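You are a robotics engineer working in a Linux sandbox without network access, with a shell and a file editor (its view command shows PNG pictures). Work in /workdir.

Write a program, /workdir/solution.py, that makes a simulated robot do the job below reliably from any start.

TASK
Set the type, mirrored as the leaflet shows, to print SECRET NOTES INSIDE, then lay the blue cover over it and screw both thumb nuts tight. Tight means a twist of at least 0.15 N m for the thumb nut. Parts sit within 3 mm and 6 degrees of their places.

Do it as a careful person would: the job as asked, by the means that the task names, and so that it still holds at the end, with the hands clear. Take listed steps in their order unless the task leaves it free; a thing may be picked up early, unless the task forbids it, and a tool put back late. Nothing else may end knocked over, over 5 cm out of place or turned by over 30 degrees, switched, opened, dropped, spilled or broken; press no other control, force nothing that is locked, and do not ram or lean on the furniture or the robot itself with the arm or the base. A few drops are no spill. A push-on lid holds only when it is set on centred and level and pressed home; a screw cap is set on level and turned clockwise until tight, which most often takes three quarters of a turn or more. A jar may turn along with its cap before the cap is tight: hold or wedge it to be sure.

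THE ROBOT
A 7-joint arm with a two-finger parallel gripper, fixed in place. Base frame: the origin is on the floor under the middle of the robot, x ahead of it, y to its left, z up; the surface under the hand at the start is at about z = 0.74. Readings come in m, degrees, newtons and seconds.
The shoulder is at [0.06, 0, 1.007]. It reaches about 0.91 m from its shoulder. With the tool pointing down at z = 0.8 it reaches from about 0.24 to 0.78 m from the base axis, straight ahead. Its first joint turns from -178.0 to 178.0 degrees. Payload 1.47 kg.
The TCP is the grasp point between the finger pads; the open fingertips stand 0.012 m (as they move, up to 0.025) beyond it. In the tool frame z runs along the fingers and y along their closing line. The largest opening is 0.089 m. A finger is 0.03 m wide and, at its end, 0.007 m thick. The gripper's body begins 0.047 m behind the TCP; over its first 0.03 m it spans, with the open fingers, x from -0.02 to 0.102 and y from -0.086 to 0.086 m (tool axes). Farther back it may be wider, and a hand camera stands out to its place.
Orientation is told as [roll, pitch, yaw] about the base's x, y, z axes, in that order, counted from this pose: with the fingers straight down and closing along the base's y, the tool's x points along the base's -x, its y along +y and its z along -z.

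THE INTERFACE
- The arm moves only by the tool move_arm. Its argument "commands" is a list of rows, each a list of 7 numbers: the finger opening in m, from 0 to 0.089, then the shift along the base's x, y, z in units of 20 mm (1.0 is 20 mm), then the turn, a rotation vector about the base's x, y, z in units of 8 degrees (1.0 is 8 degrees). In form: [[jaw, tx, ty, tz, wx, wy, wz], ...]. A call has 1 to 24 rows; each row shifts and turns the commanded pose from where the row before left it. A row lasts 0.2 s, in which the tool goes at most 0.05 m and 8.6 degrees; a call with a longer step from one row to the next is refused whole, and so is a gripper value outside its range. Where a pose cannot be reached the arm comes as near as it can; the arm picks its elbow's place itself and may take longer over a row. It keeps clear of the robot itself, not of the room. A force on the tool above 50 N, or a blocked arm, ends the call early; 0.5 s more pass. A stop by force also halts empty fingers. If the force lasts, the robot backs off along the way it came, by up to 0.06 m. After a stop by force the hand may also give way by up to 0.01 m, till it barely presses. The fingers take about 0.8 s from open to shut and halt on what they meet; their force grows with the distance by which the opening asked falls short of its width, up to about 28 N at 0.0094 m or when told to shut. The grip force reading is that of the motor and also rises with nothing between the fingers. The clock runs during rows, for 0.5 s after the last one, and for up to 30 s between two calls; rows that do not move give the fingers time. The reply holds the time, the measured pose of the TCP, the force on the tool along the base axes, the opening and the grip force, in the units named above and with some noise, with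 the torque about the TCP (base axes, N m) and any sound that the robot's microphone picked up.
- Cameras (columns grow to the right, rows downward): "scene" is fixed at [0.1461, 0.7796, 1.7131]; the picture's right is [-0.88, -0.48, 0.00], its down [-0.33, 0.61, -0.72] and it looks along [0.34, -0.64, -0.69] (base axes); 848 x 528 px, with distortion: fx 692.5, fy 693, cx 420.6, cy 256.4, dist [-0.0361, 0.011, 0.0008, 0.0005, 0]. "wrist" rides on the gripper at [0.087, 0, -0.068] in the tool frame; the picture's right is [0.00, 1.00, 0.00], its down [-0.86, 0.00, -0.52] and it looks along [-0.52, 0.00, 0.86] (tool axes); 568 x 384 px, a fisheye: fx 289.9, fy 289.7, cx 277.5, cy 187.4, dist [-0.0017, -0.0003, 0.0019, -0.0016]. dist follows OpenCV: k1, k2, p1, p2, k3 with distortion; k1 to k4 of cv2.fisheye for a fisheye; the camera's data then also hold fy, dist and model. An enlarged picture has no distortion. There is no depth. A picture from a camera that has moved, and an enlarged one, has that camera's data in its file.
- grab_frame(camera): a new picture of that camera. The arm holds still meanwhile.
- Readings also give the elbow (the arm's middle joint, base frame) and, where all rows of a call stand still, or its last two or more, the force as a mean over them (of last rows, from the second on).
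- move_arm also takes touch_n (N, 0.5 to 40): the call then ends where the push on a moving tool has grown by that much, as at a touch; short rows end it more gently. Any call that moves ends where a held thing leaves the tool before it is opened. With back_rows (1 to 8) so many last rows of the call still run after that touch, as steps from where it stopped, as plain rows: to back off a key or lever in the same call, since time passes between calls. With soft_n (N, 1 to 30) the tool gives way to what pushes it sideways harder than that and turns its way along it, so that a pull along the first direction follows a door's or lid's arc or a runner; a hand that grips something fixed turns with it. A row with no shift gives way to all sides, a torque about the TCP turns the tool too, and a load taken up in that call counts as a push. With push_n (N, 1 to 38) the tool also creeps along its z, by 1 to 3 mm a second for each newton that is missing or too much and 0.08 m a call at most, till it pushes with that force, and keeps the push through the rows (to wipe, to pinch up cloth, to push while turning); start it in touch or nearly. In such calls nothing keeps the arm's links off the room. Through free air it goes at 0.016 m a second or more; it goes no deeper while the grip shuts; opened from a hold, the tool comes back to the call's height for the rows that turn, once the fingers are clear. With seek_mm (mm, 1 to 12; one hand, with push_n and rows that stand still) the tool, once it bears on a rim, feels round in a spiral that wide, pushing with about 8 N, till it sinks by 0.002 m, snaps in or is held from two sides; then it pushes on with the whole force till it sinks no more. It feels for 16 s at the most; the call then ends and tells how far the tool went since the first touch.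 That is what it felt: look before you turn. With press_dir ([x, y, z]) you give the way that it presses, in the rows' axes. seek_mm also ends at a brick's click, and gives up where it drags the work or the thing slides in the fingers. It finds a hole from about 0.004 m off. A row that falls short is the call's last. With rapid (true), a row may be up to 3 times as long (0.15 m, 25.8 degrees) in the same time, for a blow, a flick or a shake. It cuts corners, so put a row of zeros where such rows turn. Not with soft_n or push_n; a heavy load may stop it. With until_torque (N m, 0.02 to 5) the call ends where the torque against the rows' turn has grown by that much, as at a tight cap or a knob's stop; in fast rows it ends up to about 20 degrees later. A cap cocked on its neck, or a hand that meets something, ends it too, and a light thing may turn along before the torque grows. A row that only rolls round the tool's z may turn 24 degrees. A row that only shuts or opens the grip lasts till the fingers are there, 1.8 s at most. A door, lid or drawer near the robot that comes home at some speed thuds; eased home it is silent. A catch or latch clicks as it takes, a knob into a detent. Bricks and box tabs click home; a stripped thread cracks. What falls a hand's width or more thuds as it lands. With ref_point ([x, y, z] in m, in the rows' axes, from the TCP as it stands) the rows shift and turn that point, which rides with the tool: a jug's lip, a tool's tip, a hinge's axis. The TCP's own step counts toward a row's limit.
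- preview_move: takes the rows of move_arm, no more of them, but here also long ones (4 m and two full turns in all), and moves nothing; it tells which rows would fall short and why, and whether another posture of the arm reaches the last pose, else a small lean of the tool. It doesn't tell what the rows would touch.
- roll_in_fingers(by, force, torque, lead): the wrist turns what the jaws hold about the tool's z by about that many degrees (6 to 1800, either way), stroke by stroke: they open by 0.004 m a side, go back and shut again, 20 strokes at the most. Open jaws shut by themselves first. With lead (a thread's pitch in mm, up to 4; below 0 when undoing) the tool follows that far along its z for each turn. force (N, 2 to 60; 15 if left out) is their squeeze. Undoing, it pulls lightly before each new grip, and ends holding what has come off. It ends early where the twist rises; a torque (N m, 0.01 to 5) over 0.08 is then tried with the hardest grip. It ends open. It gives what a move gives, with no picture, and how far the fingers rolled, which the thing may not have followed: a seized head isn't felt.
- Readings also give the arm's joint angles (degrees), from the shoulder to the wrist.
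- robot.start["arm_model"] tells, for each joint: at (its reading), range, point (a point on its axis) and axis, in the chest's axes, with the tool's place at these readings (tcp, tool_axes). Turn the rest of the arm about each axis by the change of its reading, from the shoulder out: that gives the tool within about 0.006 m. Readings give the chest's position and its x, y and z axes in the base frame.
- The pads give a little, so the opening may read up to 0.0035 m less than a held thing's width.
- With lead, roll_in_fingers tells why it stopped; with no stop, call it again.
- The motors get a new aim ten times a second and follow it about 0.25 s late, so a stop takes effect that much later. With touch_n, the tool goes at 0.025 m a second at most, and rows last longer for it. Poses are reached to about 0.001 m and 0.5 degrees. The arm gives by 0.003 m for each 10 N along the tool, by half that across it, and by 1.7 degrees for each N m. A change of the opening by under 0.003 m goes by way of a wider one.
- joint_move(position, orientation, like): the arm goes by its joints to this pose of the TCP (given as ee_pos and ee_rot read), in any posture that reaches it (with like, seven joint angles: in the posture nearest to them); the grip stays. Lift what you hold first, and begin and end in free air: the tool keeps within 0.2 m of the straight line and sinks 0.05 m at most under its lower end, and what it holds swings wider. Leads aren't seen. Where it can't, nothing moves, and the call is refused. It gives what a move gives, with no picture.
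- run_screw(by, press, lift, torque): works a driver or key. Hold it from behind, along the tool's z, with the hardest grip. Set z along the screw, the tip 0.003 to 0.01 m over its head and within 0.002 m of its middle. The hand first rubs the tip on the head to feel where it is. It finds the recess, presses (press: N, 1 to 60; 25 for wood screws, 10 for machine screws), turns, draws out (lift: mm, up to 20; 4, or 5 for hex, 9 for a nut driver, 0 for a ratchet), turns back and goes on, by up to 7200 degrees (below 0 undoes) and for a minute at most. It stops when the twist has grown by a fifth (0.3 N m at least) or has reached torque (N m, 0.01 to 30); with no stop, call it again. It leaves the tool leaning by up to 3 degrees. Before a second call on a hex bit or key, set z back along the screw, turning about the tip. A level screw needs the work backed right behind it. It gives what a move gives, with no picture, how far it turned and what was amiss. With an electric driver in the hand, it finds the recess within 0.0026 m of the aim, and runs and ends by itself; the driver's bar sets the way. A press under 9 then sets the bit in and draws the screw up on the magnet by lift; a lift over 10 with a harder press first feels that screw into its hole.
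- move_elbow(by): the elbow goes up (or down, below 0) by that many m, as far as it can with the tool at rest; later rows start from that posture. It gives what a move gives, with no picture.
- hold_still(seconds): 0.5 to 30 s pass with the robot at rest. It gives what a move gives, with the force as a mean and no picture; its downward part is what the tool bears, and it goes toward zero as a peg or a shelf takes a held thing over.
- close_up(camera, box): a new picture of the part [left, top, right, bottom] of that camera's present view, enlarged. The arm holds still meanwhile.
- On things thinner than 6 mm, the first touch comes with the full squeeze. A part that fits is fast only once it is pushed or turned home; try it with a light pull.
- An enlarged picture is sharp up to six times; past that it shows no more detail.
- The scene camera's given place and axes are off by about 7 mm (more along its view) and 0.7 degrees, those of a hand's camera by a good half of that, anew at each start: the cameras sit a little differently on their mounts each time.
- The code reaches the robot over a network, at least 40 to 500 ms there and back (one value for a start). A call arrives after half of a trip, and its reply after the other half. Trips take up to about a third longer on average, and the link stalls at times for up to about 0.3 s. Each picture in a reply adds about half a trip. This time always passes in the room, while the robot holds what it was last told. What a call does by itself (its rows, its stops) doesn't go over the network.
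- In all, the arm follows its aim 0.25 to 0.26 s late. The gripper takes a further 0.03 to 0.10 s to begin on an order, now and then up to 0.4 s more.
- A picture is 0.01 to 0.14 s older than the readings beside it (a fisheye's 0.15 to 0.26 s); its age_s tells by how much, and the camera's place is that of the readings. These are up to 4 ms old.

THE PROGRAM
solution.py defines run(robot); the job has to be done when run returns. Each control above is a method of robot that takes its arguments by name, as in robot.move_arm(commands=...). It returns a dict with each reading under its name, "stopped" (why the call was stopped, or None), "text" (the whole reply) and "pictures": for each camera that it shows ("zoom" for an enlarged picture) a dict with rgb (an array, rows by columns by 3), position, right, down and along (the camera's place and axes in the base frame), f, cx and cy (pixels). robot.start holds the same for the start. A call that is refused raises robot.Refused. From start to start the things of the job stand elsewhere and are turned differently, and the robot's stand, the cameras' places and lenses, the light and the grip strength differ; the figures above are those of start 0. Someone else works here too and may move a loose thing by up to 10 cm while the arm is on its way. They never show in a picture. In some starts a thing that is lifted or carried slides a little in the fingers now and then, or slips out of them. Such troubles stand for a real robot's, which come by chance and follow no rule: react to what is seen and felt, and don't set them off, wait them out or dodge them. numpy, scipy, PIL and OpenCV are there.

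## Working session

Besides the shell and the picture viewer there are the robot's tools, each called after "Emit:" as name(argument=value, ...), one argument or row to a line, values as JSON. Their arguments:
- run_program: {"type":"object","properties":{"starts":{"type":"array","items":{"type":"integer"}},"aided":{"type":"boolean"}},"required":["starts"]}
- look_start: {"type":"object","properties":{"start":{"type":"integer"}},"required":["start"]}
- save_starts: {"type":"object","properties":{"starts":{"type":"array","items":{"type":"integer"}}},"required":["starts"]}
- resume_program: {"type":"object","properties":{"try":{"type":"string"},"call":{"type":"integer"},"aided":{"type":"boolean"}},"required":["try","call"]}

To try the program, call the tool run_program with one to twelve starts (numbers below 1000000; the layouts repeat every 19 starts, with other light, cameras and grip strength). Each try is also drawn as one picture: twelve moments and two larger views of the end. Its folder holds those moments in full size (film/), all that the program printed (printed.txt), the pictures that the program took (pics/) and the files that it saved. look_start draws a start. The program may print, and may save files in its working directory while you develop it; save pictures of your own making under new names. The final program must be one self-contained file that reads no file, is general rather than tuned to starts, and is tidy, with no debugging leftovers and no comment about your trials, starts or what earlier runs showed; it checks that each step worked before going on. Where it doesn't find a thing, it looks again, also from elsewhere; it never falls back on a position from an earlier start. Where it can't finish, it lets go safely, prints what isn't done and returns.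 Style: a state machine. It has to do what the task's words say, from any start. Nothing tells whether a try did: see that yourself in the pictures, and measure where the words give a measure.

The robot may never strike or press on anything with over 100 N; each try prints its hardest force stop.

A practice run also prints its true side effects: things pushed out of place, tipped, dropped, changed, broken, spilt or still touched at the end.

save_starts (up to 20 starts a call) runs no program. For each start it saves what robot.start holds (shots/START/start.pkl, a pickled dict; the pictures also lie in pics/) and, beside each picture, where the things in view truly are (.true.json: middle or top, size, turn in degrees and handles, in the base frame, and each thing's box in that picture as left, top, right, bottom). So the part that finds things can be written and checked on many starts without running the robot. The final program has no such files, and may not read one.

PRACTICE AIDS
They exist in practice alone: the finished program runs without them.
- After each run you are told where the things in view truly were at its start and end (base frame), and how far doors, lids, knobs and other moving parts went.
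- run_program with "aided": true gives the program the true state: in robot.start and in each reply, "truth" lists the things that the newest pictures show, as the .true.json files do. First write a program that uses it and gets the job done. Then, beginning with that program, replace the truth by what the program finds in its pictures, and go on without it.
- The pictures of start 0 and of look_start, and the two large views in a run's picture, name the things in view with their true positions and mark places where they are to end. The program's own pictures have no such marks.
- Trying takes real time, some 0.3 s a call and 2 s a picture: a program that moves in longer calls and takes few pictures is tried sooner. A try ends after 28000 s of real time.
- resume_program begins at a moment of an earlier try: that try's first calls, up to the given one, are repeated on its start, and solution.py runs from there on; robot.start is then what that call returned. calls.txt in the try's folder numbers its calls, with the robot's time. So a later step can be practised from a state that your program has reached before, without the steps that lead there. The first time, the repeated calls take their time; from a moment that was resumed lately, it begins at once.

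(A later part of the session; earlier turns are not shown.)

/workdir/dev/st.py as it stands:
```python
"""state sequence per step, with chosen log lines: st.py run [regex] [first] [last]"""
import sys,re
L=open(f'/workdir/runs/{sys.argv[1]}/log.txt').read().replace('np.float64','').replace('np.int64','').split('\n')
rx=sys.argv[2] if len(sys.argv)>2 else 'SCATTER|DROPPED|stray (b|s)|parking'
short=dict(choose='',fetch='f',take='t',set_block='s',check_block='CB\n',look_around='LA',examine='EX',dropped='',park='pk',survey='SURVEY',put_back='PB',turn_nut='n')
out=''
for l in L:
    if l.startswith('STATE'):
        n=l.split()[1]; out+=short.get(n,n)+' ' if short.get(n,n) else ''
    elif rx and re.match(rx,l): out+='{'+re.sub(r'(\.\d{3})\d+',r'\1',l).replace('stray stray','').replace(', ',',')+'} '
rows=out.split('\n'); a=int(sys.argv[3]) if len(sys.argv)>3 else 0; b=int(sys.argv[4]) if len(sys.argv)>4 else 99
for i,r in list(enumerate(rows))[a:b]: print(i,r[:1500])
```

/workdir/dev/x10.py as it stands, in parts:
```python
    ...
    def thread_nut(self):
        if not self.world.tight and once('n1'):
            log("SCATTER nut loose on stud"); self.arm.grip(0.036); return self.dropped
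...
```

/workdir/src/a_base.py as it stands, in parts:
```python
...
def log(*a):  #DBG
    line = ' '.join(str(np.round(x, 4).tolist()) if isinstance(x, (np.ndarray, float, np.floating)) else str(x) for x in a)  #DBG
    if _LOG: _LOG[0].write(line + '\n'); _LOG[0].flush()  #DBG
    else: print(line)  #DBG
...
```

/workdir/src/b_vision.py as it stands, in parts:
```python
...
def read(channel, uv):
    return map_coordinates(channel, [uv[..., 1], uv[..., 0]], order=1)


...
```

Emit:
run_program(
  starts=[28,2,12,16],
)

```text
start 28: the program ran to its end; ended at 1979 s after 1066 calls; force stops 0; side effects: none; picture: runs/034_start28/film.png
truly, at the start (base frame, m): type block middle [0.44, 0.144, 0.756], turned -179.0 degrees; type block middle [0.564, -0.304, 0.756], turned -111.0 degrees; type block middle [0.339, 0.032, 0.756], turned 28.0 degrees; type block middle [0.592, -0.373, 0.756], turned -173.0 degrees; type block middle [0.391, -0.054, 0.756], turned -20.0 degrees; type block middle [0.418, 0.093, 0.756], turned 60.0 degrees; type block middle [0.416, 0.034, 0.756], turned 53.0 degrees; type block middle [0.733, -0.275, 0.756], turned 25.0 degrees; type block middle [0.638, 0.303, 0.756], turned -173.0 degrees; type block middle [0.452, 0.265, 0.756], turned -42.0 degrees; type block middle [0.424, -0.162, 0.756], turned -21.0 degrees; type block middle [0.541, 0.11, 0.756], turned -58.0 degrees; type block middle [0.456, -0.267, 0.756], turned -52.0 degrees; type block middle [0.66, 0.256, 0.756], turned 139.0 degrees; type block middle [0.507, 0.289, 0.756], turned 76.0 degrees; type block middle [0.669, 0.081, 0.756], turned 105.0 degrees
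truly, at the end (base frame, m): type block middle [0.522, 0.112, 0.764], turned -71.0 degrees; type block middle [0.515, 0.133, 0.764], turned -71.0 degrees; type block middle [0.507, 0.154, 0.764], turned -71.0 degrees; type block middle [0.5, 0.175, 0.764], turned -71.0 degrees; type block middle [0.416, 0.192, 0.764], turned -71.0 degrees; type block middle [0.485, 0.217, 0.764], turned -71.0 degrees; type block middle [0.483, 0.11, 0.764], turned -71.0 degrees; type block middle [0.476, 0.132, 0.764], turned 109.0 degrees; type block middle [0.469, 0.152, 0.764], turned -71.0 degrees; type block middle [0.462, 0.173, 0.764], turned -71.0 degrees; type block middle [0.438, 0.129, 0.764], turned -71.0 degrees; type block middle [0.453, 0.088, 0.764], turned 109.0 degrees; type block middle [0.445, 0.109, 0.764], turned 109.0 degrees; type block middle [0.454, 0.194, 0.764], turned -71.0 degrees; type block middle [0.43, 0.15, 0.764], turned -71.0 degrees; type block middle [0.423, 0.171, 0.764], turned -71.0 degrees
The type is set, the cover lies on it and both thumb nuts are tight.

start 2: the program ran to its end; ended at 2093 s after 1053 calls; force stops 0; side effects: none; picture: runs/034_start2/film.png
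truly, at the start (base frame, m): type block middle [0.435, -0.256, 0.756], turned -33.0 degrees; type block middle [0.745, 0.042, 0.756], turned 71.0 degrees; type block middle [0.362, 0.422, 0.756], turned -45.0 degrees; type block middle [0.383, 0.039, 0.756], turned 155.0 degrees; type block middle [0.744, -0.01, 0.756], turned -126.0 degrees; type block middle [0.51, 0.283, 0.756], turned -49.0 degrees; type block middle [0.718, -0.11, 0.756], turned -131.0 degrees; type block middle [0.689, -0.21, 0.756], turned 9.0 degrees; type block middle [0.405, 0.181, 0.756], turned 130.0 degrees; type block middle [0.382, 0.278, 0.756], turned 163.0 degrees; type block middle [0.548, -0.091, 0.756], turned 88.0 degrees; type block middle [0.591, 0.236, 0.756], turned -61.0 degrees; type block middle [0.353, 0.088, 0.756], turned 165.0 degrees; type block middle [0.631, 0.439, 0.756], turned -58.0 degrees; type block middle [0.733, 0.25, 0.756], turned -171.0 degrees; type block middle [0.356, 0.215, 0.756], turned -3.0 degrees
truly, at the end (base frame, m): type block middle [0.605, 0.27, 0.767], turned -102.0 degrees; type block middle [0.601, 0.248, 0.768], turned -102.0 degrees; type block middle [0.629, 0.208, 0.77], turned -102.0 degrees; type block middle [0.634, 0.23, 0.769], turned -102.0 degrees; type block middle [0.625, 0.187, 0.771], turned -102.0 degrees; type block middle [0.596, 0.227, 0.769], turned -102.0 degrees; type block middle [0.553, 0.202, 0.77], turned 78.0 degrees; type block middle [0.591, 0.205, 0.77], turned -102.0 degrees; type block middle [0.643, 0.273, 0.767], turned -102.0 degrees; type block middle [0.639, 0.251, 0.768], turned -102.0 degrees; type block middle [0.62, 0.165, 0.772], turned -102.0 degrees; type block middle [0.548, 0.181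, 0.771], turned 78.0 degrees; type block middle [0.587, 0.184, 0.771], turned -102.0 degrees; type block middle [0.557, 0.224, 0.769], turned -102.0 degrees; type block middle [0.562, 0.245, 0.768], turned -102.0 degrees; type block middle [0.567, 0.267, 0.767], turned -102.0 degrees
Stopped: could not put down the stray nut. Not done: tightening 1 of the thumb nuts.

start 12: the program ran to its end; ended at 1758 s after 1036 calls; force stops 0; side effects: none; picture: runs/034_start12/film.png
truly, at the start (base frame, m): type block middle [0.804, 0.069, 0.756], turned -161.0 degrees; type block middle [0.603, -0.211, 0.756], turned 116.0 degrees; type block middle [0.542, 0.365, 0.756], turned 148.0 degrees; type block middle [0.696, -0.242, 0.756], turned 40.0 degrees; type block middle [0.37, -0.097, 0.756], turned 7.0 degrees; type block middle [0.686, 0.257, 0.756], turned 47.0 degrees; type block middle [0.478, -0.006, 0.756], turned -44.0 degrees; type block middle [0.536, -0.291, 0.756], turned -86.0 degrees; type block middle [0.408, 0.134, 0.756], turned -35.0 degrees; type block middle [0.466, 0.065, 0.756], turned -57.0 degrees; type block middle [0.792, -0.195, 0.756], turned -166.0 degrees; type block middle [0.701, 0.145, 0.756], turned 149.0 degrees; type block middle [0.733, -0.182, 0.756], turned -82.0 degrees; type block middle [0.81, 0.138, 0.756], turned 80.0 degrees; type block middle [0.669, 0.208, 0.756], turned 81.0 degrees; type block middle [0.42, 0.007, 0.756], turned 143.0 degrees
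truly, at the end (base frame, m): type block middle [0.568, -0.007, 0.764], turned -92.0 degrees; type block middle [0.603, -0.041, 0.764], turned -92.0 degrees; type block middle [0.604, -0.019, 0.764], turned -92.0 degrees; type block middle [0.532, 0.028, 0.764], turned -92.0 degrees; type block middle [0.567, -0.029, 0.764], turned -92.0 degrees; type block middle [0.565, -0.073, 0.764], turned 88.0 degrees; type block middle [0.566, -0.051, 0.764], turned 88.0 degrees; type block middle [0.606, 0.025, 0.764], turned -92.0 degrees; type block middle [0.602, -0.063, 0.764], turned -92.0 degrees; type block middle [0.569, 0.015, 0.764], turned -92.0 degrees; type block middle [0.528, -0.082, 0.764], turned -92.0 degrees; type block middle [0.529, -0.06, 0.764], turned 88.0 degrees; type block middle [0.53, -0.038, 0.764], turned -92.0 degrees; type block middle [0.53, -0.016, 0.764], turned -92.0 degrees; type block middle [0.531, 0.006, 0.764], turned -92.0 degrees; type block middle [0.605, 0.003, 0.764], turned -92.0 degrees
Stopped: could not find and reach all that is needed. Not done: tightening 1 of the thumb nuts.

start 16: the program ran to its end; ended at 2593 s after 1143 calls; force stops 0; side effects: none; picture: runs/034_start16/film.png
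truly, at the start (base frame, m): type block middle [0.448, -0.03, 0.756], turned 33.0 degrees; type block middle [0.612, -0.224, 0.756], turned 149.0 degrees; type block middle [0.782, 0.191, 0.756], turned -178.0 degrees; type block middle [0.417, -0.162, 0.756], turned 69.0 degrees; type block middle [0.405, -0.1, 0.756], turned 125.0 degrees; type block middle [0.561, 0.214, 0.756], turned -142.0 degrees; type block middle [0.575, -0.331, 0.756], turned -179.0 degrees; type block middle [0.399, -0.335, 0.756], turned -20.0 degrees; type block middle [0.672, 0.163, 0.756], turned -94.0 degrees; type block middle [0.457, 0.184, 0.756], turned -136.0 degrees; type block middle [0.452, -0.377, 0.756], turned 120.0 degrees; type block middle [0.483, 0.129, 0.756], turned 61.0 degrees; type block middle [0.629, -0.354, 0.756], turned -88.0 degrees; type block middle [0.86, 0.164, 0.756], turned -72.0 degrees; type block middle [0.651, 0.31, 0.756], turned -8.0 degrees; type block middle [0.752, 0.072, 0.756], turned 96.0 degrees
truly, at the end (base frame, m): type block middle [0.565, -0.074, 0.764], turned -59.0 degrees; type block middle [0.554, -0.056, 0.764], turned -59.0 degrees; type block middle [0.543, -0.037, 0.764], turned -59.0 degrees; type block middle [0.531, -0.017, 0.764], turned -59.0 degrees; type block middle [0.52, 0.001, 0.764], turned -59.0 degrees; type block middle [0.505, -0.046, 0.764], turned -59.0 degrees; type block middle [0.528, -0.084, 0.764], turned 121.0 degrees; type block middle [0.517, -0.065, 0.764], turned 121.0 degrees; type block middle [0.508, 0.02, 0.764], turned -59.0 degrees; type block middle [0.494, -0.027, 0.764], turned -59.0 degrees; type block middle [0.482, -0.008, 0.764], turned -59.0 degrees; type block middle [0.502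, -0.112, 0.764], turned -59.0 degrees; type block middle [0.491, -0.093, 0.764], turned 121.0 degrees; type block middle [0.479, -0.075, 0.764], turned -59.0 degrees; type block middle [0.468, -0.056, 0.764], turned 121.0 degrees; type block middle [0.456, -0.037, 0.764], turned -59.0 degrees
The type is set, the cover lies on it and both thumb nuts are tight.
```

```bash
cd /workdir && for r in 28 2 12 16; do echo == $r; python3 dev/st.py 034_start$r 'SCATTER|DROPPED|stray (b|s)|tight ' | grep -v '^[0-9]*  f t s CB$' | grep -v '^[0-9]*  f f t pk f t s CB$'| grep -v '^[0-9]*  f t pk f t s CB$' | cut -c1-1500; done
```

```text
== 28
0 locate calibrate SURVEY f t s CB
2  {SCATTER clear nut} f t pk f t s CB
3  {SCATTER clear block} f t LA EX EX f t pk f t s CB
6  f t s s CB
7  f t pk f f t s CB
17  check_type f t carry_cover lay_cover {SCATTER cover back} PB return_cover LA check_type f t carry_cover lay_cover check_cover f t start_nut thread_nut {SCATTER nut loose on stud} {DROPPED nut} LA EX { nut [0.512,-0.170,0.781] [0.21,0.53,-0.82] [-0.18,-0.8,-0.57] 0.938} f t pk f t start_nut thread_nut n n n n n n n tighten_nut {tight False 0.000 120.0} n tighten_nut {tight True -0.000 60.0} f t start_nut thread_nut n {SCATTER nut threaded} {DROPPED nut} LA EX { nut [0.518,0.021,0.770] [-0.19,0.5,0.84] [-0.14,0.84,-0.53] 0.932} f t pk PB {DROPPED stray nut} LA EX { nut [0.535,0.048,0.770] [-0.16,0.51,0.84] [-0.05,0.85,-0.52] 0.931} f t pk PB {DROPPED stray nut} LA EX { nut [0.538,0.051,0.780] [-0.58,-0.09,-0.81] [0.81,-0.11,-0.57] 0.927} f t pk PB {DROPPED stray nut} LA EX { nut [0.564,0.050,0.770] [-0.18,0.51,0.84] [-0.06,0.85,-0.53] 0.932} f t pk PB {DROPPED stray nut} LA EX { nut [0.559,0.056,0.780] [0.16,-0.54,-0.83] [-0.35,0.75,-0.56] 0.937} f t pk PB {DROPPED stray nut} LA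 EX { nut [0.564,0.052,0.780] [-0.61,0.05,-0.79] [0.79,0.03,-0.61] 0.924} f t pk PB {DROPPED stray nut} LA EX { nut [0.559,0.056,0.769] [-0.15,-0.41,0.9] [-0.53,-0.73,-0.42] 0.933} f t pk PB pk PB {DROPPED stray nut} LA EX { nut [0.477,0.164,0.766] [-0.15,0.24,0.96] [-0.26,-0.95,0.2] 0.982} f t pk PB {DROPPED stray nut} LA EX { nut [0.436,0.245,0.778] [-0.08,-0.07,-0.99] [1.0,-0.02,-0.08] 0.983} n n n n n n tighten_nut {tight False 0.000 120.0} n tighten_nut {tight True 0.000 1.0} finish 
== 2
0 locate calibrate SURVEY f t s CB
2  {SCATTER clear nut} f t pk f t s CB
3  {SCATTER clear block} f t pk f t s CB
7  f f t s CB
14  f t pk f f t s CB
17  check_type f t carry_cover lay_cover {SCATTER cover back} PB return_cover LA check_type f t carry_cover lay_cover check_cover f t start_nut thread_nut {SCATTER nut loose on stud} {DROPPED nut} LA EX { nut [0.521,-0.020,0.769] [-0.18,0.34,0.92] [-0.55,0.74,-0.38] 0.932} f t pk f t start_nut thread_nut n n n n n n n tighten_nut {tight True 0.000 47.0} f t start_nut thread_nut n {SCATTER nut threaded} {DROPPED nut} LA EX { nut [0.519,0.173,0.770] [-0.18,0.5,0.85] [-0.3,0.79,-0.53] 0.919} f t pk PB {DROPPED stray nut} LA EX { nut [0.527,0.142,0.770] [-0.15,0.5,0.85] [-0.04,0.86,-0.52] 0.922} f t pk PB {DROPPED stray nut} LA EX { nut [0.540,0.127,0.768] [-0.12,-0.4,0.91] [-0.11,-0.9,-0.42] 0.926} f t pk PB pk PB pk PB pk PB {DROPPED stray nut} LA f LA EX EX { nut [0.627,0.256,0.776] [-0.37,0.52,0.77] [0.57,0.78,-0.26] 0.923} f t pk PB {DROPPED stray nut} LA EX { nut [0.652,0.312,0.780] [0.18,-0.55,-0.82] [-0.3,0.76,-0.58] 0.910} f t pk PB {DROPPED stray nut} LA EX { nut [0.658,0.316,0.780] [-0.62,0.06,-0.78] [0.78,0.17,-0.61] 0.916} f t LA EX { nut [0.658,0.317,0.780] [-0.59,0.04,-0.8] [0.75,-0.34,-0.57] 0.916} f t LA EX { nut [0.658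,0.316,0.780] [-0.61,0.05,-0.79] [0.73,-0.36,-0.59] 0.918} f t pk PB {DROPPED stray nut} LA EX { nut [0.639,0.323,0.780] [0.2,-0.54,-0.82] [-0.32,0.75,-0.57] 0.919} f t pk PB {DROPPED stray nut} LA EX { nut [0.646,0.319,0.780] [-0.62,-0.03,-0.78] [0.75,0.28,-0.6] 0.916} f t pk PB {DROPPED stray nut} LA EX { nut [0.665,0.31,0.781] [0.16,-0.54,-0.82]
== 12
0 locate calibrate SURVEY f t pk f t s CB
2  {SCATTER clear nut} f t pk f t s CB
3  {SCATTER clear block} f t pk f t s CB
12  f t LA f t pk f t s CB
13  f f f t pk f t s CB
17  check_type f t carry_cover lay_cover {SCATTER cover back} PB return_cover LA check_type f t carry_cover lay_cover check_cover f t start_nut thread_nut {SCATTER nut loose on stud} {DROPPED nut} LA EX { nut [0.572,-0.120,0.771] [-0.31,0.38,0.87] [-0.53,0.69,-0.49] 0.935} f t pk f t start_nut thread_nut n tighten_nut {tight False None 0.0} n {DROPPED nut} LA f t start_nut thread_nut n n n n n n tighten_nut {tight True 0.000 17.0} SURVEY EX SURVEY SURVEY SURVEY SURVEY SURVEY 
== 16
0 locate calibrate SURVEY f t s CB
1  f t s s CB
2  {SCATTER clear nut} f t pk f t LA f t pk f t s CB
3  {SCATTER clear block} f t pk f t s CB
6  f f f t s CB
12  f t s s CB
13  f t LA EX f t pk f t s CB
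17  check_type f t carry_cover lay_cover {SCATTER cover back} PB return_cover LA check_type f t carry_cover lay_cover check_cover f t start_nut PB {DROPPED nut} LA EX f t start_nut thread_nut {SCATTER nut loose on stud} {DROPPED nut} LA EX { nut [0.569,-0.166,0.771] [-0.18,-0.51,0.84] [0.04,-0.86,-0.51] 0.932} f t pk f t start_nut thread_nut n n n n n n tighten_nut {tight False 0.000 120.0} n tighten_nut {tight False 0.000 120.0} n tighten_nut {tight True 0.000 1.0} f t start_nut PB {DROPPED nut} LA f t start_nut thread_nut n {SCATTER nut threaded} {DROPPED nut} LA EX { nut [0.565,0.025,0.78] [0.19,-0.55,-0.81] [-0.31,0.75,-0.58] 0.93} EX f t pk PB {DROPPED stray nut} LA EX { nut [0.567,0.069,0.779] [0.17,-0.57,-0.8] [-0.27,0.76,-0.6] 0.926} f t pk PB {DROPPED stray nut} LA EX { nut [0.510,0.069,0.768] [-0.16,-0.45,0.88] [-0.4,-0.78,-0.47] 0.931} f t pk PB {DROPPED stray nut} LA EX { nut [0.526,0.069,0.769] [-0.18,0.51,0.84] [-0.07,0.85,-0.52] 0.93} f t pk PB {DROPPED stray nut} LA EX { nut [0.531,0.081,0.779] [0.23,-0.53,-0.82] [-0.29,0.76,-0.58] 0.932} f t pk PB {DROPPED stray nut} LA EX { nut [0.542,0.078,0.770] [-0.25,0.47,0.85] [-0.48,0.7,-0.53] 0.917} f t pk PB {DROPPED stray nut} LA EX { nut [0.543,0.081,0.778] [-0.6,-0.22,-0.77] [0.76,0.16,-0.63] 0.914} f t pk PB {DROPPED stray nut} LA EX { nut [0.500,0.042,0.779] [0.19,-0.5,-0.84] [-0.55,0.66,-0.52] 0.925} f t pk PB {DROPPED stray nut} LA EX { nut [0.455,0.040,0.765] [0.16,-0.03,0.99] [0.73,-0.66,-0.14] 0.955} n n n 
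```

```bash
cd /workdir && cat dev/pairs.py dev/off.py; awk '/SCATTER nut loose/{f=1} f' runs/034_start12/log.txt | grep -vE '^(in cell|type |plate|stray fits)' | cut -c1-210 | sed 's/ q \[[^]]*\]//' | head -120
```

```text
import re,glob,sys
def pairs(run):
    """picture files with the state they were taken in, the opening and the log lines that follow"""
    L=open(f'/workdir/runs/{run}/log.txt').read().replace('np.float64','').split('\n')
    F=sorted((f for f in glob.glob(f'/workdir/runs/{run}/pics/*.png') if '/000_' not in f),key=lambda f:int(f.split('/')[-1].split('_')[0])); out=[]; st=''
    for i,l in enumerate(L):
        if l.startswith('STATE'): st=l
        if ' picture o' in l: out.append((F[len(out)],st,float(l.split()[-1]),L[i+1:i+3]))
    return out
def cal(run):
    import numpy as np
    t=open(f'/workdir/runs/{run}/log.txt').read()
    m=np.array(eval(re.findall(r'calibration (\[[^]]*\])',t)[-1]))[:6]/1000
    w=eval(re.findall(r'leaflet \[[^]]*\] \S+ (\[[^]]*\])',t)[-1]); return m,w
if __name__=='__main__':
    for p in pairs(sys.argv[1]):
        if sys.argv[2] in p[1]: print(p[0].split('/')[-1],p[1][6:30],p[3][0][:90])
import sys,json,glob,time,os; import numpy as np, cv2
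import types
S=types.ModuleType('S'); sys.modules['S']=S
exec(''.join(open(f).read() for f in sorted(glob.glob('/workdir/src/[a-z]_*.py'))),S.__dict__)
globals().update({k:v for k,v in S.__dict__.items() if not k.startswith('__')})
def pic(path):
    d=json.load(open(path[:-4]+'.json')); d['rgb']=cv2.imread(path)[:,:,::-1].copy(); return d
def view(path,opening=0.089,mount=np.zeros(6),white=np.ones(3,np.float32)):
    return View(pic(path),opening,np.asarray(mount),np.asarray(white,np.float32))
def white_of(path):
    rgb=pic(path)['rgb'][60:230,120:450].reshape(-1,3).astype(np.float32); w=np.median(rgb/(rgb.mean(1,keepdims=True)+1e-3),0); return w
def draw(v,pts,img=None,col=(255,0,255)):
    img=v.picture['rgb'].copy() if img is None else img
    for p in v.project(pts):
        if np.all(np.abs(p)<1e4): cv2.circle(img,(int(round(p[0]*8)),int(round(p[1]*8))),8,col,-1,cv2.LINE_AA,3)
    return img
def sheet(ims,cols,out='dev/m.png',scale=1.0):
    h=max(i.shape[0] for i in ims); w=max(i.shape[1] for i in ims)
    ims=[np.pad(i,((0,h-i.shape[0]),(0,w-i.shape[1]),(0,0))) for i in ims]
    while len(ims)%cols: ims.append(ims[0]*0)
    m=np.vstack([np.hstack(ims[k:k+cols]) for k in range(0,len(ims),cols)])
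    if scale!=1: m=cv2.resize(m,None,fx=scale,fy=scale,interpolation=cv2.INTER_AREA)
    cv2.imwrite(out,m[:,:,::-1])
SCATTER nut loose on stud
   #568 t 1010.0 [0.5706, -0.1181, 0.7967] [0.0, 0.1, -38.1] e [0.1, 0.1, 0.0] F [-0.2, -0.5, -1.0] Tz 0.0 w 0.0357
STATE dropped 1074 ('nut', [0.6297, -0.2705, 0.7407], 0)
DROPPED nut
   #569 t 1011.0 [0.5708, -0.1204, 0.8365] [0.0, 0.0, -38.1] e [0.3, -2.2, 0.8] F [0.3, 0.2, -0.9] Tz 0.0 w 0.0357
STATE look_around 1075 ('nut', [0.5706, -0.1181, 0.7967], -38)
   #570 t 1012.0 [0.5666, -0.1172, 0.9108] [0.1, -0.1, -38.1] e [-1.3, 0.9, 0.1] F [-0.5, 0.1, -0.6] Tz 0.02 w 0.0883
   #571 t 1015.5 [0.5013, -0.0182, 0.973] [0.0, 25.2, 179.8] e [0.4, -0.1, 0.3] F [0.1, 1.6, 0.0] Tz 0.0 w 0.0883
   #572 t 1016.2 [0.5014, -0.018, 0.9729] [0.0, 25.2, 179.9] e [0.5, 0.1, 0.2] F [0.7, -0.1, 0.1] Tz 0.01 w 0.0883
   #573 t 1017.5 [0.5014, -0.018, 0.9729] [0.0, 25.2, 179.9] e [0.5, 0.1, 0.2] F [-0.4, 0.3, 1.3] Tz 0.02 w 0.0883
   #574 picture off [-0.0, -0.2, 0.4] opening 0.0883
   #575 t 1019.0 [0.4675, -0.0203, 0.9634] [0.1, 40.0, 179.9] e [-0.1, -0.1, 0.3] F [-0.4, 0.4, -0.6] Tz 0.02 w 0.0883
   #576 t 1019.8 [0.4679, -0.0202, 0.9636] [0.1, 39.9, 179.9] e [0.3, -0.0, 0.5] F [-0.5, 0.0, -0.8] Tz 0.02 w 0.0883
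   #577 t 1021.0 [0.4679, -0.0202, 0.9636] [0.1, 39.9, 179.9] e [0.3, -0.0, 0.5] F [-0.2, -1.0, 0.0] Tz 0.0 w 0.0883
   #578 picture off [-0.1, -0.3, -0.2] opening 0.0883
seen [('nut', 0.4895, 0.2598, np.float64(-0.0), 0.514)]
seen [('nut', 0.4886, 0.2602, np.float64(-0.0), 0.514)]
blobs [[0.5717, -0.1273, 0.7557]]
STATE choose 1096 ('nut', [0.5706, -0.1181, 0.7967], -38)
STATE examine 1096 ('nut', [0.5706, -0.1181, 0.7967], -38)
   #579 t 1034.6 [0.4723, -0.0374, 0.9101] [0.0, 25.0, 180.0] e [0.4, -0.2, -0.6] F [-0.5, 0.3, -0.3] Tz -0.04 w 0.0883
   #580 t 1035.4 [0.4723, -0.0373, 0.9105] [0.0, 25.1, 180.0] e [0.4, -0.1, -0.2] F [-0.1, 0.3, 0.1] Tz 0.01 w 0.0883
   #581 t 1036.8 [0.4718, -0.0371, 0.8635] [0.0, 25.1, 180.0] e [-0.1, 0.1, 0.8] F [0.4, 0.1, -0.2] Tz 0.02 w 0.0883
   #582 picture off [0.2, 0.1, -0.2] opening 0.0883
   #583 t 1038.8 [0.5719, -0.1269, 0.861] [0.0, 25.1, 180.0] e [0.0, 0.4, -1.7] F [-0.4, -0.3, 0.8] Tz 0.02 w 0.0883
   #584 picture off [0.2, 0.2, -0.0] opening 0.0883
   #585 t 1040.8 [0.4719, -0.2184, 0.8629] [0.0, 25.1, 179.9] e [-0.0, -1.2, 0.2] F [0.8, 0.4, 0.0] Tz -0.02 w 0.0883
   #586 picture off [-0.0, 0.2, -0.0] opening 0.0883
seen []
seen []
seen []
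stray stray nut [0.5723, -0.1205, 0.7711] [-0.31, 0.38, 0.87] [-0.53, 0.69, -0.49] 0.9355
STATE choose 1120 ('nut', [0.5706, -0.1181, 0.7967], -38)
STATE fetch 1120 ('stray nut', [0.5723, -0.1205, 0.7711], 128)
   #587 t 1054.2 [0.565, -0.113, 0.8624] [0.2, 0.0, 129.8] e [-0.9, -0.2, -0.5] F [0.5, -0.2, 0.1] Tz 0.0 w 0.0426
STATE take 1125 ('stray nut', [0.5723, -0.1205, 0.7711], 128)
grasp [0.5659, -0.1128, 0.7979] 129.7545 -0.0 True -20 0.027 0.043
   #588 t 1057.3 [0.5657, -0.1125, 0.8017] [0.2, 0.0, 129.8] e [-0.2, 0.3, 1.8] F [-0.4, 0.8, 0.0] Tz -0.02 w 0.0426
   #589 t 1058.4 [0.5656, -0.1122, 0.7992] [0.2, 0.0, 129.8] e [-0.4, 0.7, 1.6] F [0.3, -0.1, -0.9] Tz 0.0 w 0.0426
   #590 t 1059.4 [0.5658, -0.1135, 0.7983] [-0.3, -0.1, 129.8] e [-0.4, -0.2, 1.5] F [-0.2, 0.0, -0.7] Tz 0.0 w 0.0426
   #591 t 1060.4 [0.567, -0.1127, 0.7982] [0.0, 0.3, 129.7] e [0.7, 0.1, 1.7] F [-0.6, -0.7, 0.1] Tz -0.01 w 0.0426
   #592 t 1061.6 [0.5667, -0.1128, 0.7981] [0.1, 0.2, 129.7] e [0.4, 0.0, 1.6] F [-0.2, -1.7, -0.8] Tz -0.01 w 0.0266
STATE park 1130 ('stray nut', [0.5723, -0.1205, 0.7711], 128)
parking [0.5707, -0.1953, 0.7714] 180.0 -20.0 9.2938
   #593 t 1065.3 [0.5698, -0.1963, 0.8374] [0.2, -19.9, 159.1] e [-0.9, -1.1, 1.0] F [-0.6, -0.4, -1.4] Tz 0.01 w 0.0272
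   #594 t 1068.5 [0.5706, -0.1952, 0.7761] [0.2, -19.9, 159.0] e [-0.1, 0.0, 0.7] F [0.1, 0.0, -2.0] Tz -0.01 w 0.0272
   #595 t 1069.9 [0.5707, -0.1952, 0.7747] [0.2, -19.9, 159.0] e [0.0, 0.0, 0.0] F [0.5, 0.2, -0.3] Tz 0.03 w 0.0272 stopped in row 4: the force on the tool changed by as much a
   #596 t 1070.9 [0.5706, -0.1952, 0.7748] [0.2, -19.9, 159.0] e [-0.1, 0.0, 0.1] F [-0.4, -0.4, -0.3] Tz -0.03 w 0.0415
   #597 t 1072.1 [0.57, -0.1942, 0.8345] [-0.3, -19.9, 159.2] e [-0.7, 1.0, -1.2] F [1.2, 0.2, 0.3] Tz -0.02 w 0.0415
   #598 t 1074.5 [0.501, -0.1947, 0.8632] [0.1, 24.7, -179.9] e [-0.2, 0.6, 0.5] F [-0.5, -0.2, 0.4] Tz 0.01 w 0.0415
   #599 picture off [0.0, 0.2, -0.1] opening 0.0415
seen [('nut', 0.5686, -0.1939, np.float64(-0.0), 0.972)]
STATE choose 1148 ('stray nut', [0.5709, -0.1953, 0.7429], 159)
STATE fetch 1148 ('nut', [0.5686, -0.1939, 0.7407], 0)
   #600 t 1076.6 [0.5678, -0.1933, 0.8338] [-0.3, 0.0, 174.2] e [-0.8, 0.7, 1.1] F [0.2, 0.2, 0.0] Tz -0.01 w 0.0405
   #601 picture off [-0.1, -0.1, -0.1] opening 0.0405
seen [('nut', 0.5687, -0.1945, np.float64(-0.0), 0.806)]
STATE take 1151 ('nut', [0.5687, -0.1945, 0.7407], 0)
grasp [0.5687, -0.1945, 0.7676] 174.0718 -0.0 True None 0.027 0.04
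   #602 t 1080.2 [0.5688, -0.1953, 0.7696] [-0.3, 0.0, 174.3] e [0.1, -0.8, 0.0] F [-0.1, -0.1, 0.7] Tz 0.03 w 0.04
   #603 t 1081.2 [0.5692, -0.1943, 0.7685] [0.1, -0.3, 174.2] e [0.5, -0.2, 0.1] F [0.2, 0.1, -0.3] Tz -0.01 w 0.04
   #604 t 1082.2 [0.5682, -0.1953, 0.7689] [0.1, 0.5, 174.2] e [-0.2, -1.1, 1.1] F [-1.0, 1.0, -0.1] Tz 0.01 w 0.04
   #605 t 1083.2 [0.5692, -0.194, 0.7676] [0.1, -0.3, 174.2] e [0.5, -0.2, 0.6] F [1.1, 0.0, -0.1] Tz 0.01 w 0.04
   #606 t 1084.3 [0.5692, -0.194, 0.7677] [0.1, -0.2, 174.2] e [0.5, -0.2, 0.7] F [-0.8, -0.5, 0.1] Tz 0.03 w 0.0266
STATE start_nut 1156 ('nut', [0.5687, -0.1945, 0.7407], 0)
   #607 t 1089.4 [0.5711, -0.118, 0.8382] [-0.1, -0.3, -38.1] e [1.3, -0.4, 0.6] F [0.2, -0.2, -0.6] Tz 0.04 w 0.0266
   #608 t 1091.8 [0.571, -0.1187, 0.8074] [-0.1, -0.3, -38.2] e [1.2, -1.1, -0.2] F [-0.7, 0.7, -0.2] Tz 0.01 w 0.0266
   #609 picture off [-0.1, -0.1, -0.2] opening 0.0266
held nut [-0.2312, 0.0, 0.0008] [0.2789, 0.0, -26.9673] 0.7209
   #610 t 1093.7 [0.5732, -0.1241, 0.8029] [-0.1, -0.3, -38.7] e [0.8, -0.3, 0.2] F [0.6, -0.1, -0.5] Tz 0.03 w 0.0266
   #611 t 1094.7 [0.5731, -0.1239, 0.8026] [-0.1, -0.3, -38.7] e [1.2, -0.3, 0.1] F [-0.2, 0.1, 0.3] Tz -0.04 w 0.0266
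   #612 t 1095.7 [0.5715, -0.124, 0.8028] [-0.1, -0.3, -38.7] e [-0.0, -0.4, 0.2] F [0.1, 0.5, 0.0] Tz 0.0 w 0.0266
   #613 t 1096.7 [0.5727, -0.1234, 0.8023] [-0.1, -0.3, -38.7] e [0.7, 0.1, -0.2] F [0.2, -0.1, 0.0] Tz -0.01 w 0.0266
   #614 t 1097.7 [0.5726, -0.1234, 0.8024] [-0.1, -0.3, -38.7] e [0.7, 0.3, -0.3] F [-1.1, -0.9, 0.0] Tz 0.01 w 0.0266
   #615 t 1098.7 [0.5726, -0.1234, 0.8023] [-0.1, -0.3, -38.7] e [0.9, 0.6, -0.5] F [-0.4, 0.4, -0.4] Tz 0.0 w 0.0266
aim error [0.1998, 0.4143, -0.3616]
   #616 t 1100.8 [0.5734, -0.1244, 0.7996] [-0.1, -0.3, -38.7] e [0.0, 0.0, 0.0] F [0.0, -0.2, 0.2] Tz 0.02 w 0.0266 stopped in row 8: the force on the tool changed by as muc
nut touches [0.9998, -0.5857, -3.0616]
STATE thread_nut 1177 ('nut', [0.5687, -0.1945, 0.7407], 0)
   #617 t 1102.2 [0.5734, -0.1243, 0.7995] [-0.1, -0.4, -38.7] e [0.0, 0.0, 0.0] F [-1.3, -0.4, 6.7] Tz 0.0 w 0.0266
nut sunk 0.0318
   #618 t 1107.6 [0.5742, -0.1253, 0.7998] [-0.2, 0.0, 135.6] e [0.0, 0.0, 0.0] F [0.3, -2.0, 6.6] Tz 0.0 w 0.0266
   #619 t 1111.4 [0.5732, -0.1253, 0.7996] [-0.5, -0.6, 11.4] e [0.0, 0.0, 0.0] F [-0.8, -1.2, 6.4] Tz -0.02 w 0.0266
   #620 t 1112.8 [0.5724, -0.1246, 0.7996] [0.0, -0.3, 11.4] e [-0.8, 0.7, -4.5] F [-0.3, -0.4, 0.4] Tz -0.03 w 0.0266
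pull -0.32 0.0 0.0319
   #621 t 1113.6 [0.5726, -0.1246, 0.7996] [0.0, -0.3, 11.4] e [-0.6, 0.7, -2.5] F [-1.7, 0.9, 4.4] Tz 0.02 w 0.0266
STATE turn_nut 1208 ('nut', [0.5687, -0.1945, 0.7407], 0)
   #622 t 1115.0 [0.5725, -0.1246, 0.7996] [0.0, -0.3, 11.4] e [-0.7, 0.7, -2.5] F [-0.6, -0.7, -0.3] Tz -0.01 w 0.0353
   #623 t 1118.4 [0.5727, -0.1244, 0.798] [0.3, -0.1, -38.5] e [0.2, 0.2, -1.6] F [0.4, 0.2, -0.3] Tz 0.03 w 0.0353
   #624 t 1119.8 [0.5725, -0.1234, 0.7894] [-0.2, 0.0, -38.6] e [-0.0, 0.5, -1.3] F [-0.1, -0.1, 0.8] Tz 0.0 w 0.0353
   #625 picture off [-0.1, -0.2, -0.3] opening 0.0353
   #626 t 1121.1 [0.5715, -0.124, 0.7904] [-0.1, 0.0, -38.6] e [0.3, 0.4, -0.8] F [1.5, 0.7, 1.5] Tz -0.02 w 0.0359
   #627 t 1122.1 [0.5713, -0.1239, 0.7903] [-0.1, 0.0, -38.6] e [0.7, 0.8, -1.1] F [2.2, 2.1, -0.4] Tz -0.01 w 0.0359
   #628 t 1123.1 [0.5707, -0.124, 0.7911] [0.0, 0.0, -38.6] e [0.7, 1.0, -0.5] F [2.8, 3.0, 0.9] Tz 0.02 w 0.0359
   #629 t 1124.3 [0.5718, -0.1219, 0.7916] [0.5, -0.2, -38.3] e [1.8, 3.1, 0.0] F [4.3, 3.7, 1.7] Tz -0.04 w 0.0286
   #630 t 1125.6 [0.5706, -0.1224, 0.789] [0.2, 0.0, -38.6] e [0.0, 0.0, 0.0] F [0.4, 1.1, 0.9] Tz -0.06 w 0.0191 stopped in row 1: the held thing left the tool; the commande
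   #631 t 1127.8 [0.5713, -0.1264, 0.7893] [0.4, 0.2, -142.2] e [0.0, 0.0, 0.0] F [0.9, 0.9, 0.0] Tz 0.03 w 0.0191 stopped in row 5: the torque grew by the amount asked; the c
stroke False 231.6829 0.0486
STATE tighten_nut 1236 ('nut', [0.5687, -0.1945, 0.7407], 0)
   #632 t 1129.0 [0.5712, -0.1264, 0.7893] [0.4, 0.2, -142.1] e [-0.1, 0.0, 0.0] F [-0.5, -0.4, 0.2] Tz 0.0 w 0.036
   #633 t 1129.8 [0.5712, -0.1262, 0.7891] [0.4, 0.2, -123.5] e [0.0, 0.2, -0.2] F [0.3, 0.4, -0.3] Tz -0.01 w 0.036
   #634 t 1131.0 [0.5711, -0.1254, 0.7901] [-0.2, -0.1, -123.6] e [0.7, -1.0, -0.6] F [-0.2, 0.0, 0.9] Tz 0.02 w 0.036
   #635 picture off [-0.2, 0.3, 0.2] opening 0.036
   #636 t 1132.7 [0.5702, -0.1242, 0.7912] [-0.2, -0.2, -123.6] e [0.1, -0.2, 0.2] F [-0.3, 0.5, -0.2] Tz -0.01 w 0.036
   #637 t 1142.0 [0.5706, -0.1246, 0.7915] [0.0, 0.3, -123.7] e [0.0, 0.0, 0.0] F [-0.1, -0.8, -0.2] Tz 0.03 w 0.0193 fingers rolled: 0.0 strokes: 0 stopped: the jaws are shut
   #638 picture off [0.1, -0.2, 0.2] opening 0.0193
stud 0.0 369
tight False None 0.0
STATE turn_nut 1259 ('nut', [0.5687, -0.1945, 0.7407], 0)
   #639 t 1143.2 [0.5706, -0.1245, 0.7915] [0.0, 0.3, -123.7] e [0.0, 0.1, 0.1] F [-0.4, -0.1, 0.0] Tz 0.04 w 0.036
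   #640 t 1144.6 [0.5717, -0.124, 0.7918] [0.5, -0.2, -38.4] e [1.1, 0.5, 0.3] F [0.3, 0.5, 0.9] Tz 0.0 w 0.036
   #641 t 1145.8 [0.5713, -0.1243, 0.7901] [0.5, -0.2, -38.7] e [0.9, 0.1, -0.6] F [0.6, -0.1, 0.9] Tz 0.0 w 0.036
   #642 picture off [0.2, -0.0, -0.0] opening 0.036
   #643 t 1147.3 [0.5671, -0.1249, 0.7902] [0.0, -0.1, -38.6] e [0.7, 0.0, -0.7] F [0.4, 0.0, -1.0] Tz 0.02 w 0.036
   #644 t 1148.3 [0.5654, -0.1249, 0.7912] [0.0, -0.1, -39.2] e [0.7, 0.3, 0.0] F [-0.5, 0.0, 0.3] Tz -0.03 w 0.036
   #645 t 1149.3 [0.5645, -0.1255, 0.79] [0.0, -0.1, -39.2] e [0.5, -0.1, -0.8] F [0.5, -0.1, -0.5] Tz 0.0 w 0.036
   #646 t 1150.5 [0.5646, -0.1255, 0.7901] [0.0, -0.1, -38.6] e [0.6, -0.1, -0.7] F [0.5, 0.4, -0.1] Tz 0.03 w 0.0119
STATE dropped 1270 ('nut', [0.5687, -0.1945, 0.7407], 0)
DROPPED nut
   #647 t 1151.7 [0.5645, -0.1259, 0.8362] [-0.1, 0.0, -38.6] e [0.5, -0.5, 0.5] F [0.0, -0.3, -1.5] Tz 0.02 w 0.0119
```

```bash
cd /workdir && python3 - <<'EOF'
import glob,re
for f in sorted(glob.glob('runs/0[23]*/log.txt')):
    t=open(f).read()
    if int(f[5:8])<26: continue
    for m in re.finditer(r'nut touches (\[[^]]*\])\nSTATE thread_nut[^\n]*\n[^\n]*\nnut sunk (\S+)\n(.*?)pull (\S+) (\S+) (\S+)\n(.*?)STATE (\w+)',t,re.S):
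        x=eval(m.group(1)); s=float(m.group(2)); p,dz,h=map(float,m.group(4,5,6))
        print(f[5:-8],'touch %5.1f %5.1f %5.1f'%tuple(x),'sunk %.1f'%(s*1e3),'after %.1f'%((h-dz)*1e3),'d %.1f'%((s-h+dz)*1e3),'pull %.1f dz %.1f'%(p,dz*1e3),m.group(8))
EOF
awk '/SCATTER nut loose/{f=1} f' runs/034_start12/log.txt | grep -E '^(STATE|type |plate)' | cut -c1-200 | head -30
```

```text
026_start13 touch   0.4  -0.6  -7.7 sunk 27.2 after 25.9 d 1.3 pull 4.2 dz 0.2 turn_nut
026_start2 touch   0.9  -0.3  -2.6 sunk 32.2 after 31.8 d 0.4 pull 0.5 dz 1.6 start_nut
026_start2 touch  -0.8  -0.0  -7.4 sunk 27.6 after 26.4 d 1.2 pull 4.6 dz 0.0 turn_nut
027_start11 touch   0.1  -0.8  -3.0 sunk 31.2 after 27.2 d 4.0 pull 5.3 dz 0.4 turn_nut
027_start3 touch  -0.1   0.4  -4.1 sunk 28.3 after 27.0 d 1.3 pull 4.8 dz 0.1 turn_nut
028_start17 touch  -0.8   0.4  -6.6 sunk 28.4 after 27.1 d 1.3 pull 4.6 dz 0.0 turn_nut
028_start17 touch   0.1   1.1  -3.3 sunk 31.3 after 27.3 d 4.0 pull 1.2 dz 0.0 turn_nut
028_start18 touch  -0.3   0.1  -6.4 sunk 28.6 after 27.3 d 1.3 pull 5.2 dz 0.0 turn_nut
028_start18 touch  -0.5  -0.2  -6.3 sunk 28.6 after 27.3 d 1.3 pull 4.2 dz 0.0 turn_nut
029_start29 touch  -0.3  -0.5  -2.6 sunk 32.3 after 27.6 d 4.7 pull 5.2 dz 0.0 turn_nut
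029_start29 touch   0.7   0.6  -2.9 sunk 30.8 after 27.6 d 3.2 pull 5.2 dz 0.0 turn_nut
029_start34 touch  -0.1  -0.3  -6.4 sunk 28.6 after 27.4 d 1.2 pull 4.6 dz 0.1 turn_nut
029_start34 touch   0.1  -0.8  -4.0 sunk 28.6 after 27.0 d 1.6 pull 1.5 dz 0.0 turn_nut
029_start35 touch  -0.2  -0.1  -2.2 sunk 31.5 after 27.5 d 4.0 pull 4.3 dz -0.1 turn_nut
029_start35 touch   0.1  -0.4  -6.4 sunk 28.6 after 27.2 d 1.4 pull 5.1 dz 0.0 turn_nut
029_start36 touch  -0.5   0.3  -6.9 sunk 28.1 after 26.5 d 1.6 pull 4.7 dz 0.0 turn_nut
029_start36 touch  -0.4   0.2  -4.2 sunk 28.4 after 27.3 d 1.1 pull 4.7 dz 0.0 turn_nut
030_start19 touch  -0.5   0.2  -6.5 sunk 28.5 after 27.4 d 1.1 pull 4.7 dz 0.0 turn_nut
030_start19 touch  -0.2  -0.4  -6.7 sunk 28.3 after 27.0 d 1.3 pull 4.2 dz 0.0 turn_nut
030_start20 touch   0.3   0.5  -6.4 sunk 28.6 after 27.0 d 1.6 pull 2.3 dz 0.0 turn_nut
030_start20 touch  -0.2   0.3  -6.7 sunk 28.3 after 27.2 d 1.1 pull 4.0 dz -0.2 turn_nut
030_start23 touch  -1.2   0.2  -6.6 sunk 28.3 after 27.3 d 1.0 pull 5.2 dz 0.0 turn_nut
030_start23 touch   0.1  -0.0  -6.5 sunk 28.5 after 27.6 d 0.9 pull 5.1 dz -0.1 turn_nut
030_start24 touch   0.5   0.0  -3.2 sunk 28.6 after 27.1 d 1.5 pull 4.0 dz 0.0 turn_nut
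030_start24 touch  -0.2   0.1  -3.6 sunk 28.6 after 27.3 d 1.3 pull 4.1 dz 0.0 turn_nut
030_start25 touch  -0.7  -0.1  -6.4 sunk 28.6 after 27.3 d 1.3 pull 4.6 dz 0.0 turn_nut
030_start25 touch  -0.3  -0.1  -5.9 sunk 29.1 after 28.0 d 1.1 pull 4.6 dz 0.0 turn_nut
030_start26 touch  -0.9   0.7  -6.7 sunk 28.2 after 26.9 d 1.3 pull 4.3 dz 0.0 turn_nut
030_start26 touch   0.2  -0.2  -3.7 sunk 28.1 after 26.7 d 1.4 pull 4.2 dz 0.0 turn_nut
030_start27 touch  -0.2   0.5  -6.3 sunk 28.7 after 27.4 d 1.3 pull 2.2 dz 0.1 turn_nut
030_start27 touch  -0.3  -0.7  -6.5 sunk 28.4 after 27.1 d 1.3 pull 4.5 dz 0.1 turn_nut
034_start12 touch   1.0  -0.6  -3.1 sunk 31.8 after 31.9 d -0.1 pull -0.3 dz 0.0 turn_nut
034_start12 touch   0.2   0.4  -6.7 sunk 28.3 after 27.0 d 1.3 pull 6.0 dz 1.1 turn_nut
034_start16 touch  -0.4  -0.1  -3.3 sunk 30.3 after 27.3 d 3.0 pull 4.5 dz 0.0 turn_nut
034_start16 touch  -0.4   0.2  -7.6 sunk 27.3 after 25.9 d 1.4 pull 4.3 dz 0.1 turn_nut
034_start2 touch   0.0   0.5  -6.7 sunk 28.3 after 26.8 d 1.5 pull 6.4 dz 0.9 turn_nut
034_start2 touch  -0.2   0.2  -3.3 sunk 31.4 after 27.5 d 3.9 pull 6.5 dz 0.4 turn_nut
034_start28 touch   0.4  -0.4  -3.9 sunk 30.5 after 26.7 d 3.8 pull 4.5 dz 0.0 turn_nut
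034_start28 touch  -0.6  -1.2  -3.3 sunk 31.7 after 30.4 d 1.3 pull 4.1 dz 0.0 turn_nut
STATE dropped 1074 ('nut', [0.6297, -0.2705, 0.7407], 0)
STATE look_around 1075 ('nut', [0.5706, -0.1181, 0.7967], -38)
plate [570.1262, -19.862] -90.0542 share 1.0
STATE choose 1096 ('nut', [0.5706, -0.1181, 0.7967], -38)
STATE examine 1096 ('nut', [0.5706, -0.1181, 0.7967], -38)
STATE choose 1120 ('nut', [0.5706, -0.1181, 0.7967], -38)
STATE fetch 1120 ('stray nut', [0.5723, -0.1205, 0.7711], 128)
STATE take 1125 ('stray nut', [0.5723, -0.1205, 0.7711], 128)
STATE park 1130 ('stray nut', [0.5723, -0.1205, 0.7711], 128)
STATE choose 1148 ('stray nut', [0.5709, -0.1953, 0.7429], 159)
STATE fetch 1148 ('nut', [0.5686, -0.1939, 0.7407], 0)
STATE take 1151 ('nut', [0.5687, -0.1945, 0.7407], 0)
STATE start_nut 1156 ('nut', [0.5687, -0.1945, 0.7407], 0)
plate [572.3018, -25.9311] -89.8535 share 0.8
STATE thread_nut 1177 ('nut', [0.5687, -0.1945, 0.7407], 0)
STATE turn_nut 1208 ('nut', [0.5687, -0.1945, 0.7407], 0)
type 4 [0.4732, -1.8009, -0.2058] [0.13, -0.09, -0.11, 0.09, 0.08, 0.15, -0.09, -0.15]
STATE tighten_nut 1236 ('nut', [0.5687, -0.1945, 0.7407], 0)
plate [568.2928, -27.6168] -92.1897 share 0.4
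STATE turn_nut 1259 ('nut', [0.5687, -0.1945, 0.7407], 0)
plate [568.0873, -27.4029] -92.2177 share 0.8824
STATE dropped 1270 ('nut', [0.5687, -0.1945, 0.7407], 0)
STATE look_around 1272 ('nut', [0.5646, -0.1255, 0.7901], -39)
plate [566.6015, -26.9967] -92.2962 share 1.0
STATE choose 1293 ('nut', [0.5646, -0.1255, 0.7901], -39)
STATE fetch 1293 ('nut', [0.4887, 0.2608, 0.7407], 0)
STATE take 1301 ('nut', [0.4889, 0.2618, 0.7407], 0)
STATE start_nut 1305 ('nut', [0.4889, 0.2618, 0.7407], 0)
type 4 [1.1782, -0.0879, -0.0121] [0.18, -0.06, -0.06, 0.07, -0.03, 0.04, -0.05, -0.05]
STATE thread_nut 1322 ('nut', [0.4889, 0.2618, 0.7407], 0)
```

```bash
cd /workdir && ls runs/034_start12/ runs/034_start12/film; awk '/STATE survey/{n++} n>=2' runs/034_start12/log.txt | grep -vE '^(   #|in cell|type |seen \[\])' | cut -c1-220 | head -40
```

```text
runs/034_start12/:
calls.txt
film
film.png
log.txt
pics
printed.txt
solution.py

runs/034_start12/film:
00_0s.png
01_75s.png
02_117s.png
03_185s.png
04_296s.png
05_419s.png
06_645s.png
07_836s.png
08_1035s.png
09_1273s.png
10_1486s.png
11_1758s.png
STATE survey 1664 ('nut', [0.4889, 0.2618, 0.7407], 0)
plate [566.9819, -28.1946] -92.1917 share 1.0
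missing {'nut': 1}
blobs [[0.5825, 0.5431, 0.7557]]
STATE choose 1750 ('nut', [0.4889, 0.2618, 0.7407], 0)
STATE examine 1750 ('nut', [0.4889, 0.2618, 0.7407], 0)
stray fits [('b', 0.651, 103), ('b', 0.655, 106), ('b', 0.634, 100), ('b', 0.652, 130), ('b', 0.645, 101), ('b', 0.653, 106), ('b', 0.634, 95), ('b', 0.659, 102), ('n', 0.58, 153), ('n', 0.583, 29)]
STATE choose 1770 ('nut', [0.4889, 0.2618, 0.7407], 0)
STATE survey 1770 ('nut', [0.4889, 0.2618, 0.7407], 0)
plate [567.0087, -27.9302] -92.1818 share 1.0
missing {'nut': 1}
blobs []
STATE choose 1883 ('nut', [0.4889, 0.2618, 0.7407], 0)
STATE survey 1883 ('nut', [0.4889, 0.2618, 0.7407], 0)
plate [567.0804, -28.0596] -92.1848 share 1.0
missing {'nut': 1}
blobs []
STATE choose 1954 ('nut', [0.4889, 0.2618, 0.7407], 0)
STATE survey 1954 ('nut', [0.4889, 0.2618, 0.7407], 0)
plate [566.873, -27.8653] -92.1963 share 1.0
missing {'nut': 1}
blobs []
STATE choose 2076 ('nut', [0.4889, 0.2618, 0.7407], 0)
STATE survey 2076 ('nut', [0.4889, 0.2618, 0.7407], 0)
plate [566.8933, -27.9405] -92.1688 share 1.0
missing {'nut': 1}
blobs []
STATE choose 2150 ('nut', [0.4889, 0.2618, 0.7407], 0)
STATE survey 2150 ('nut', [0.4889, 0.2618, 0.7407], 0)
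```

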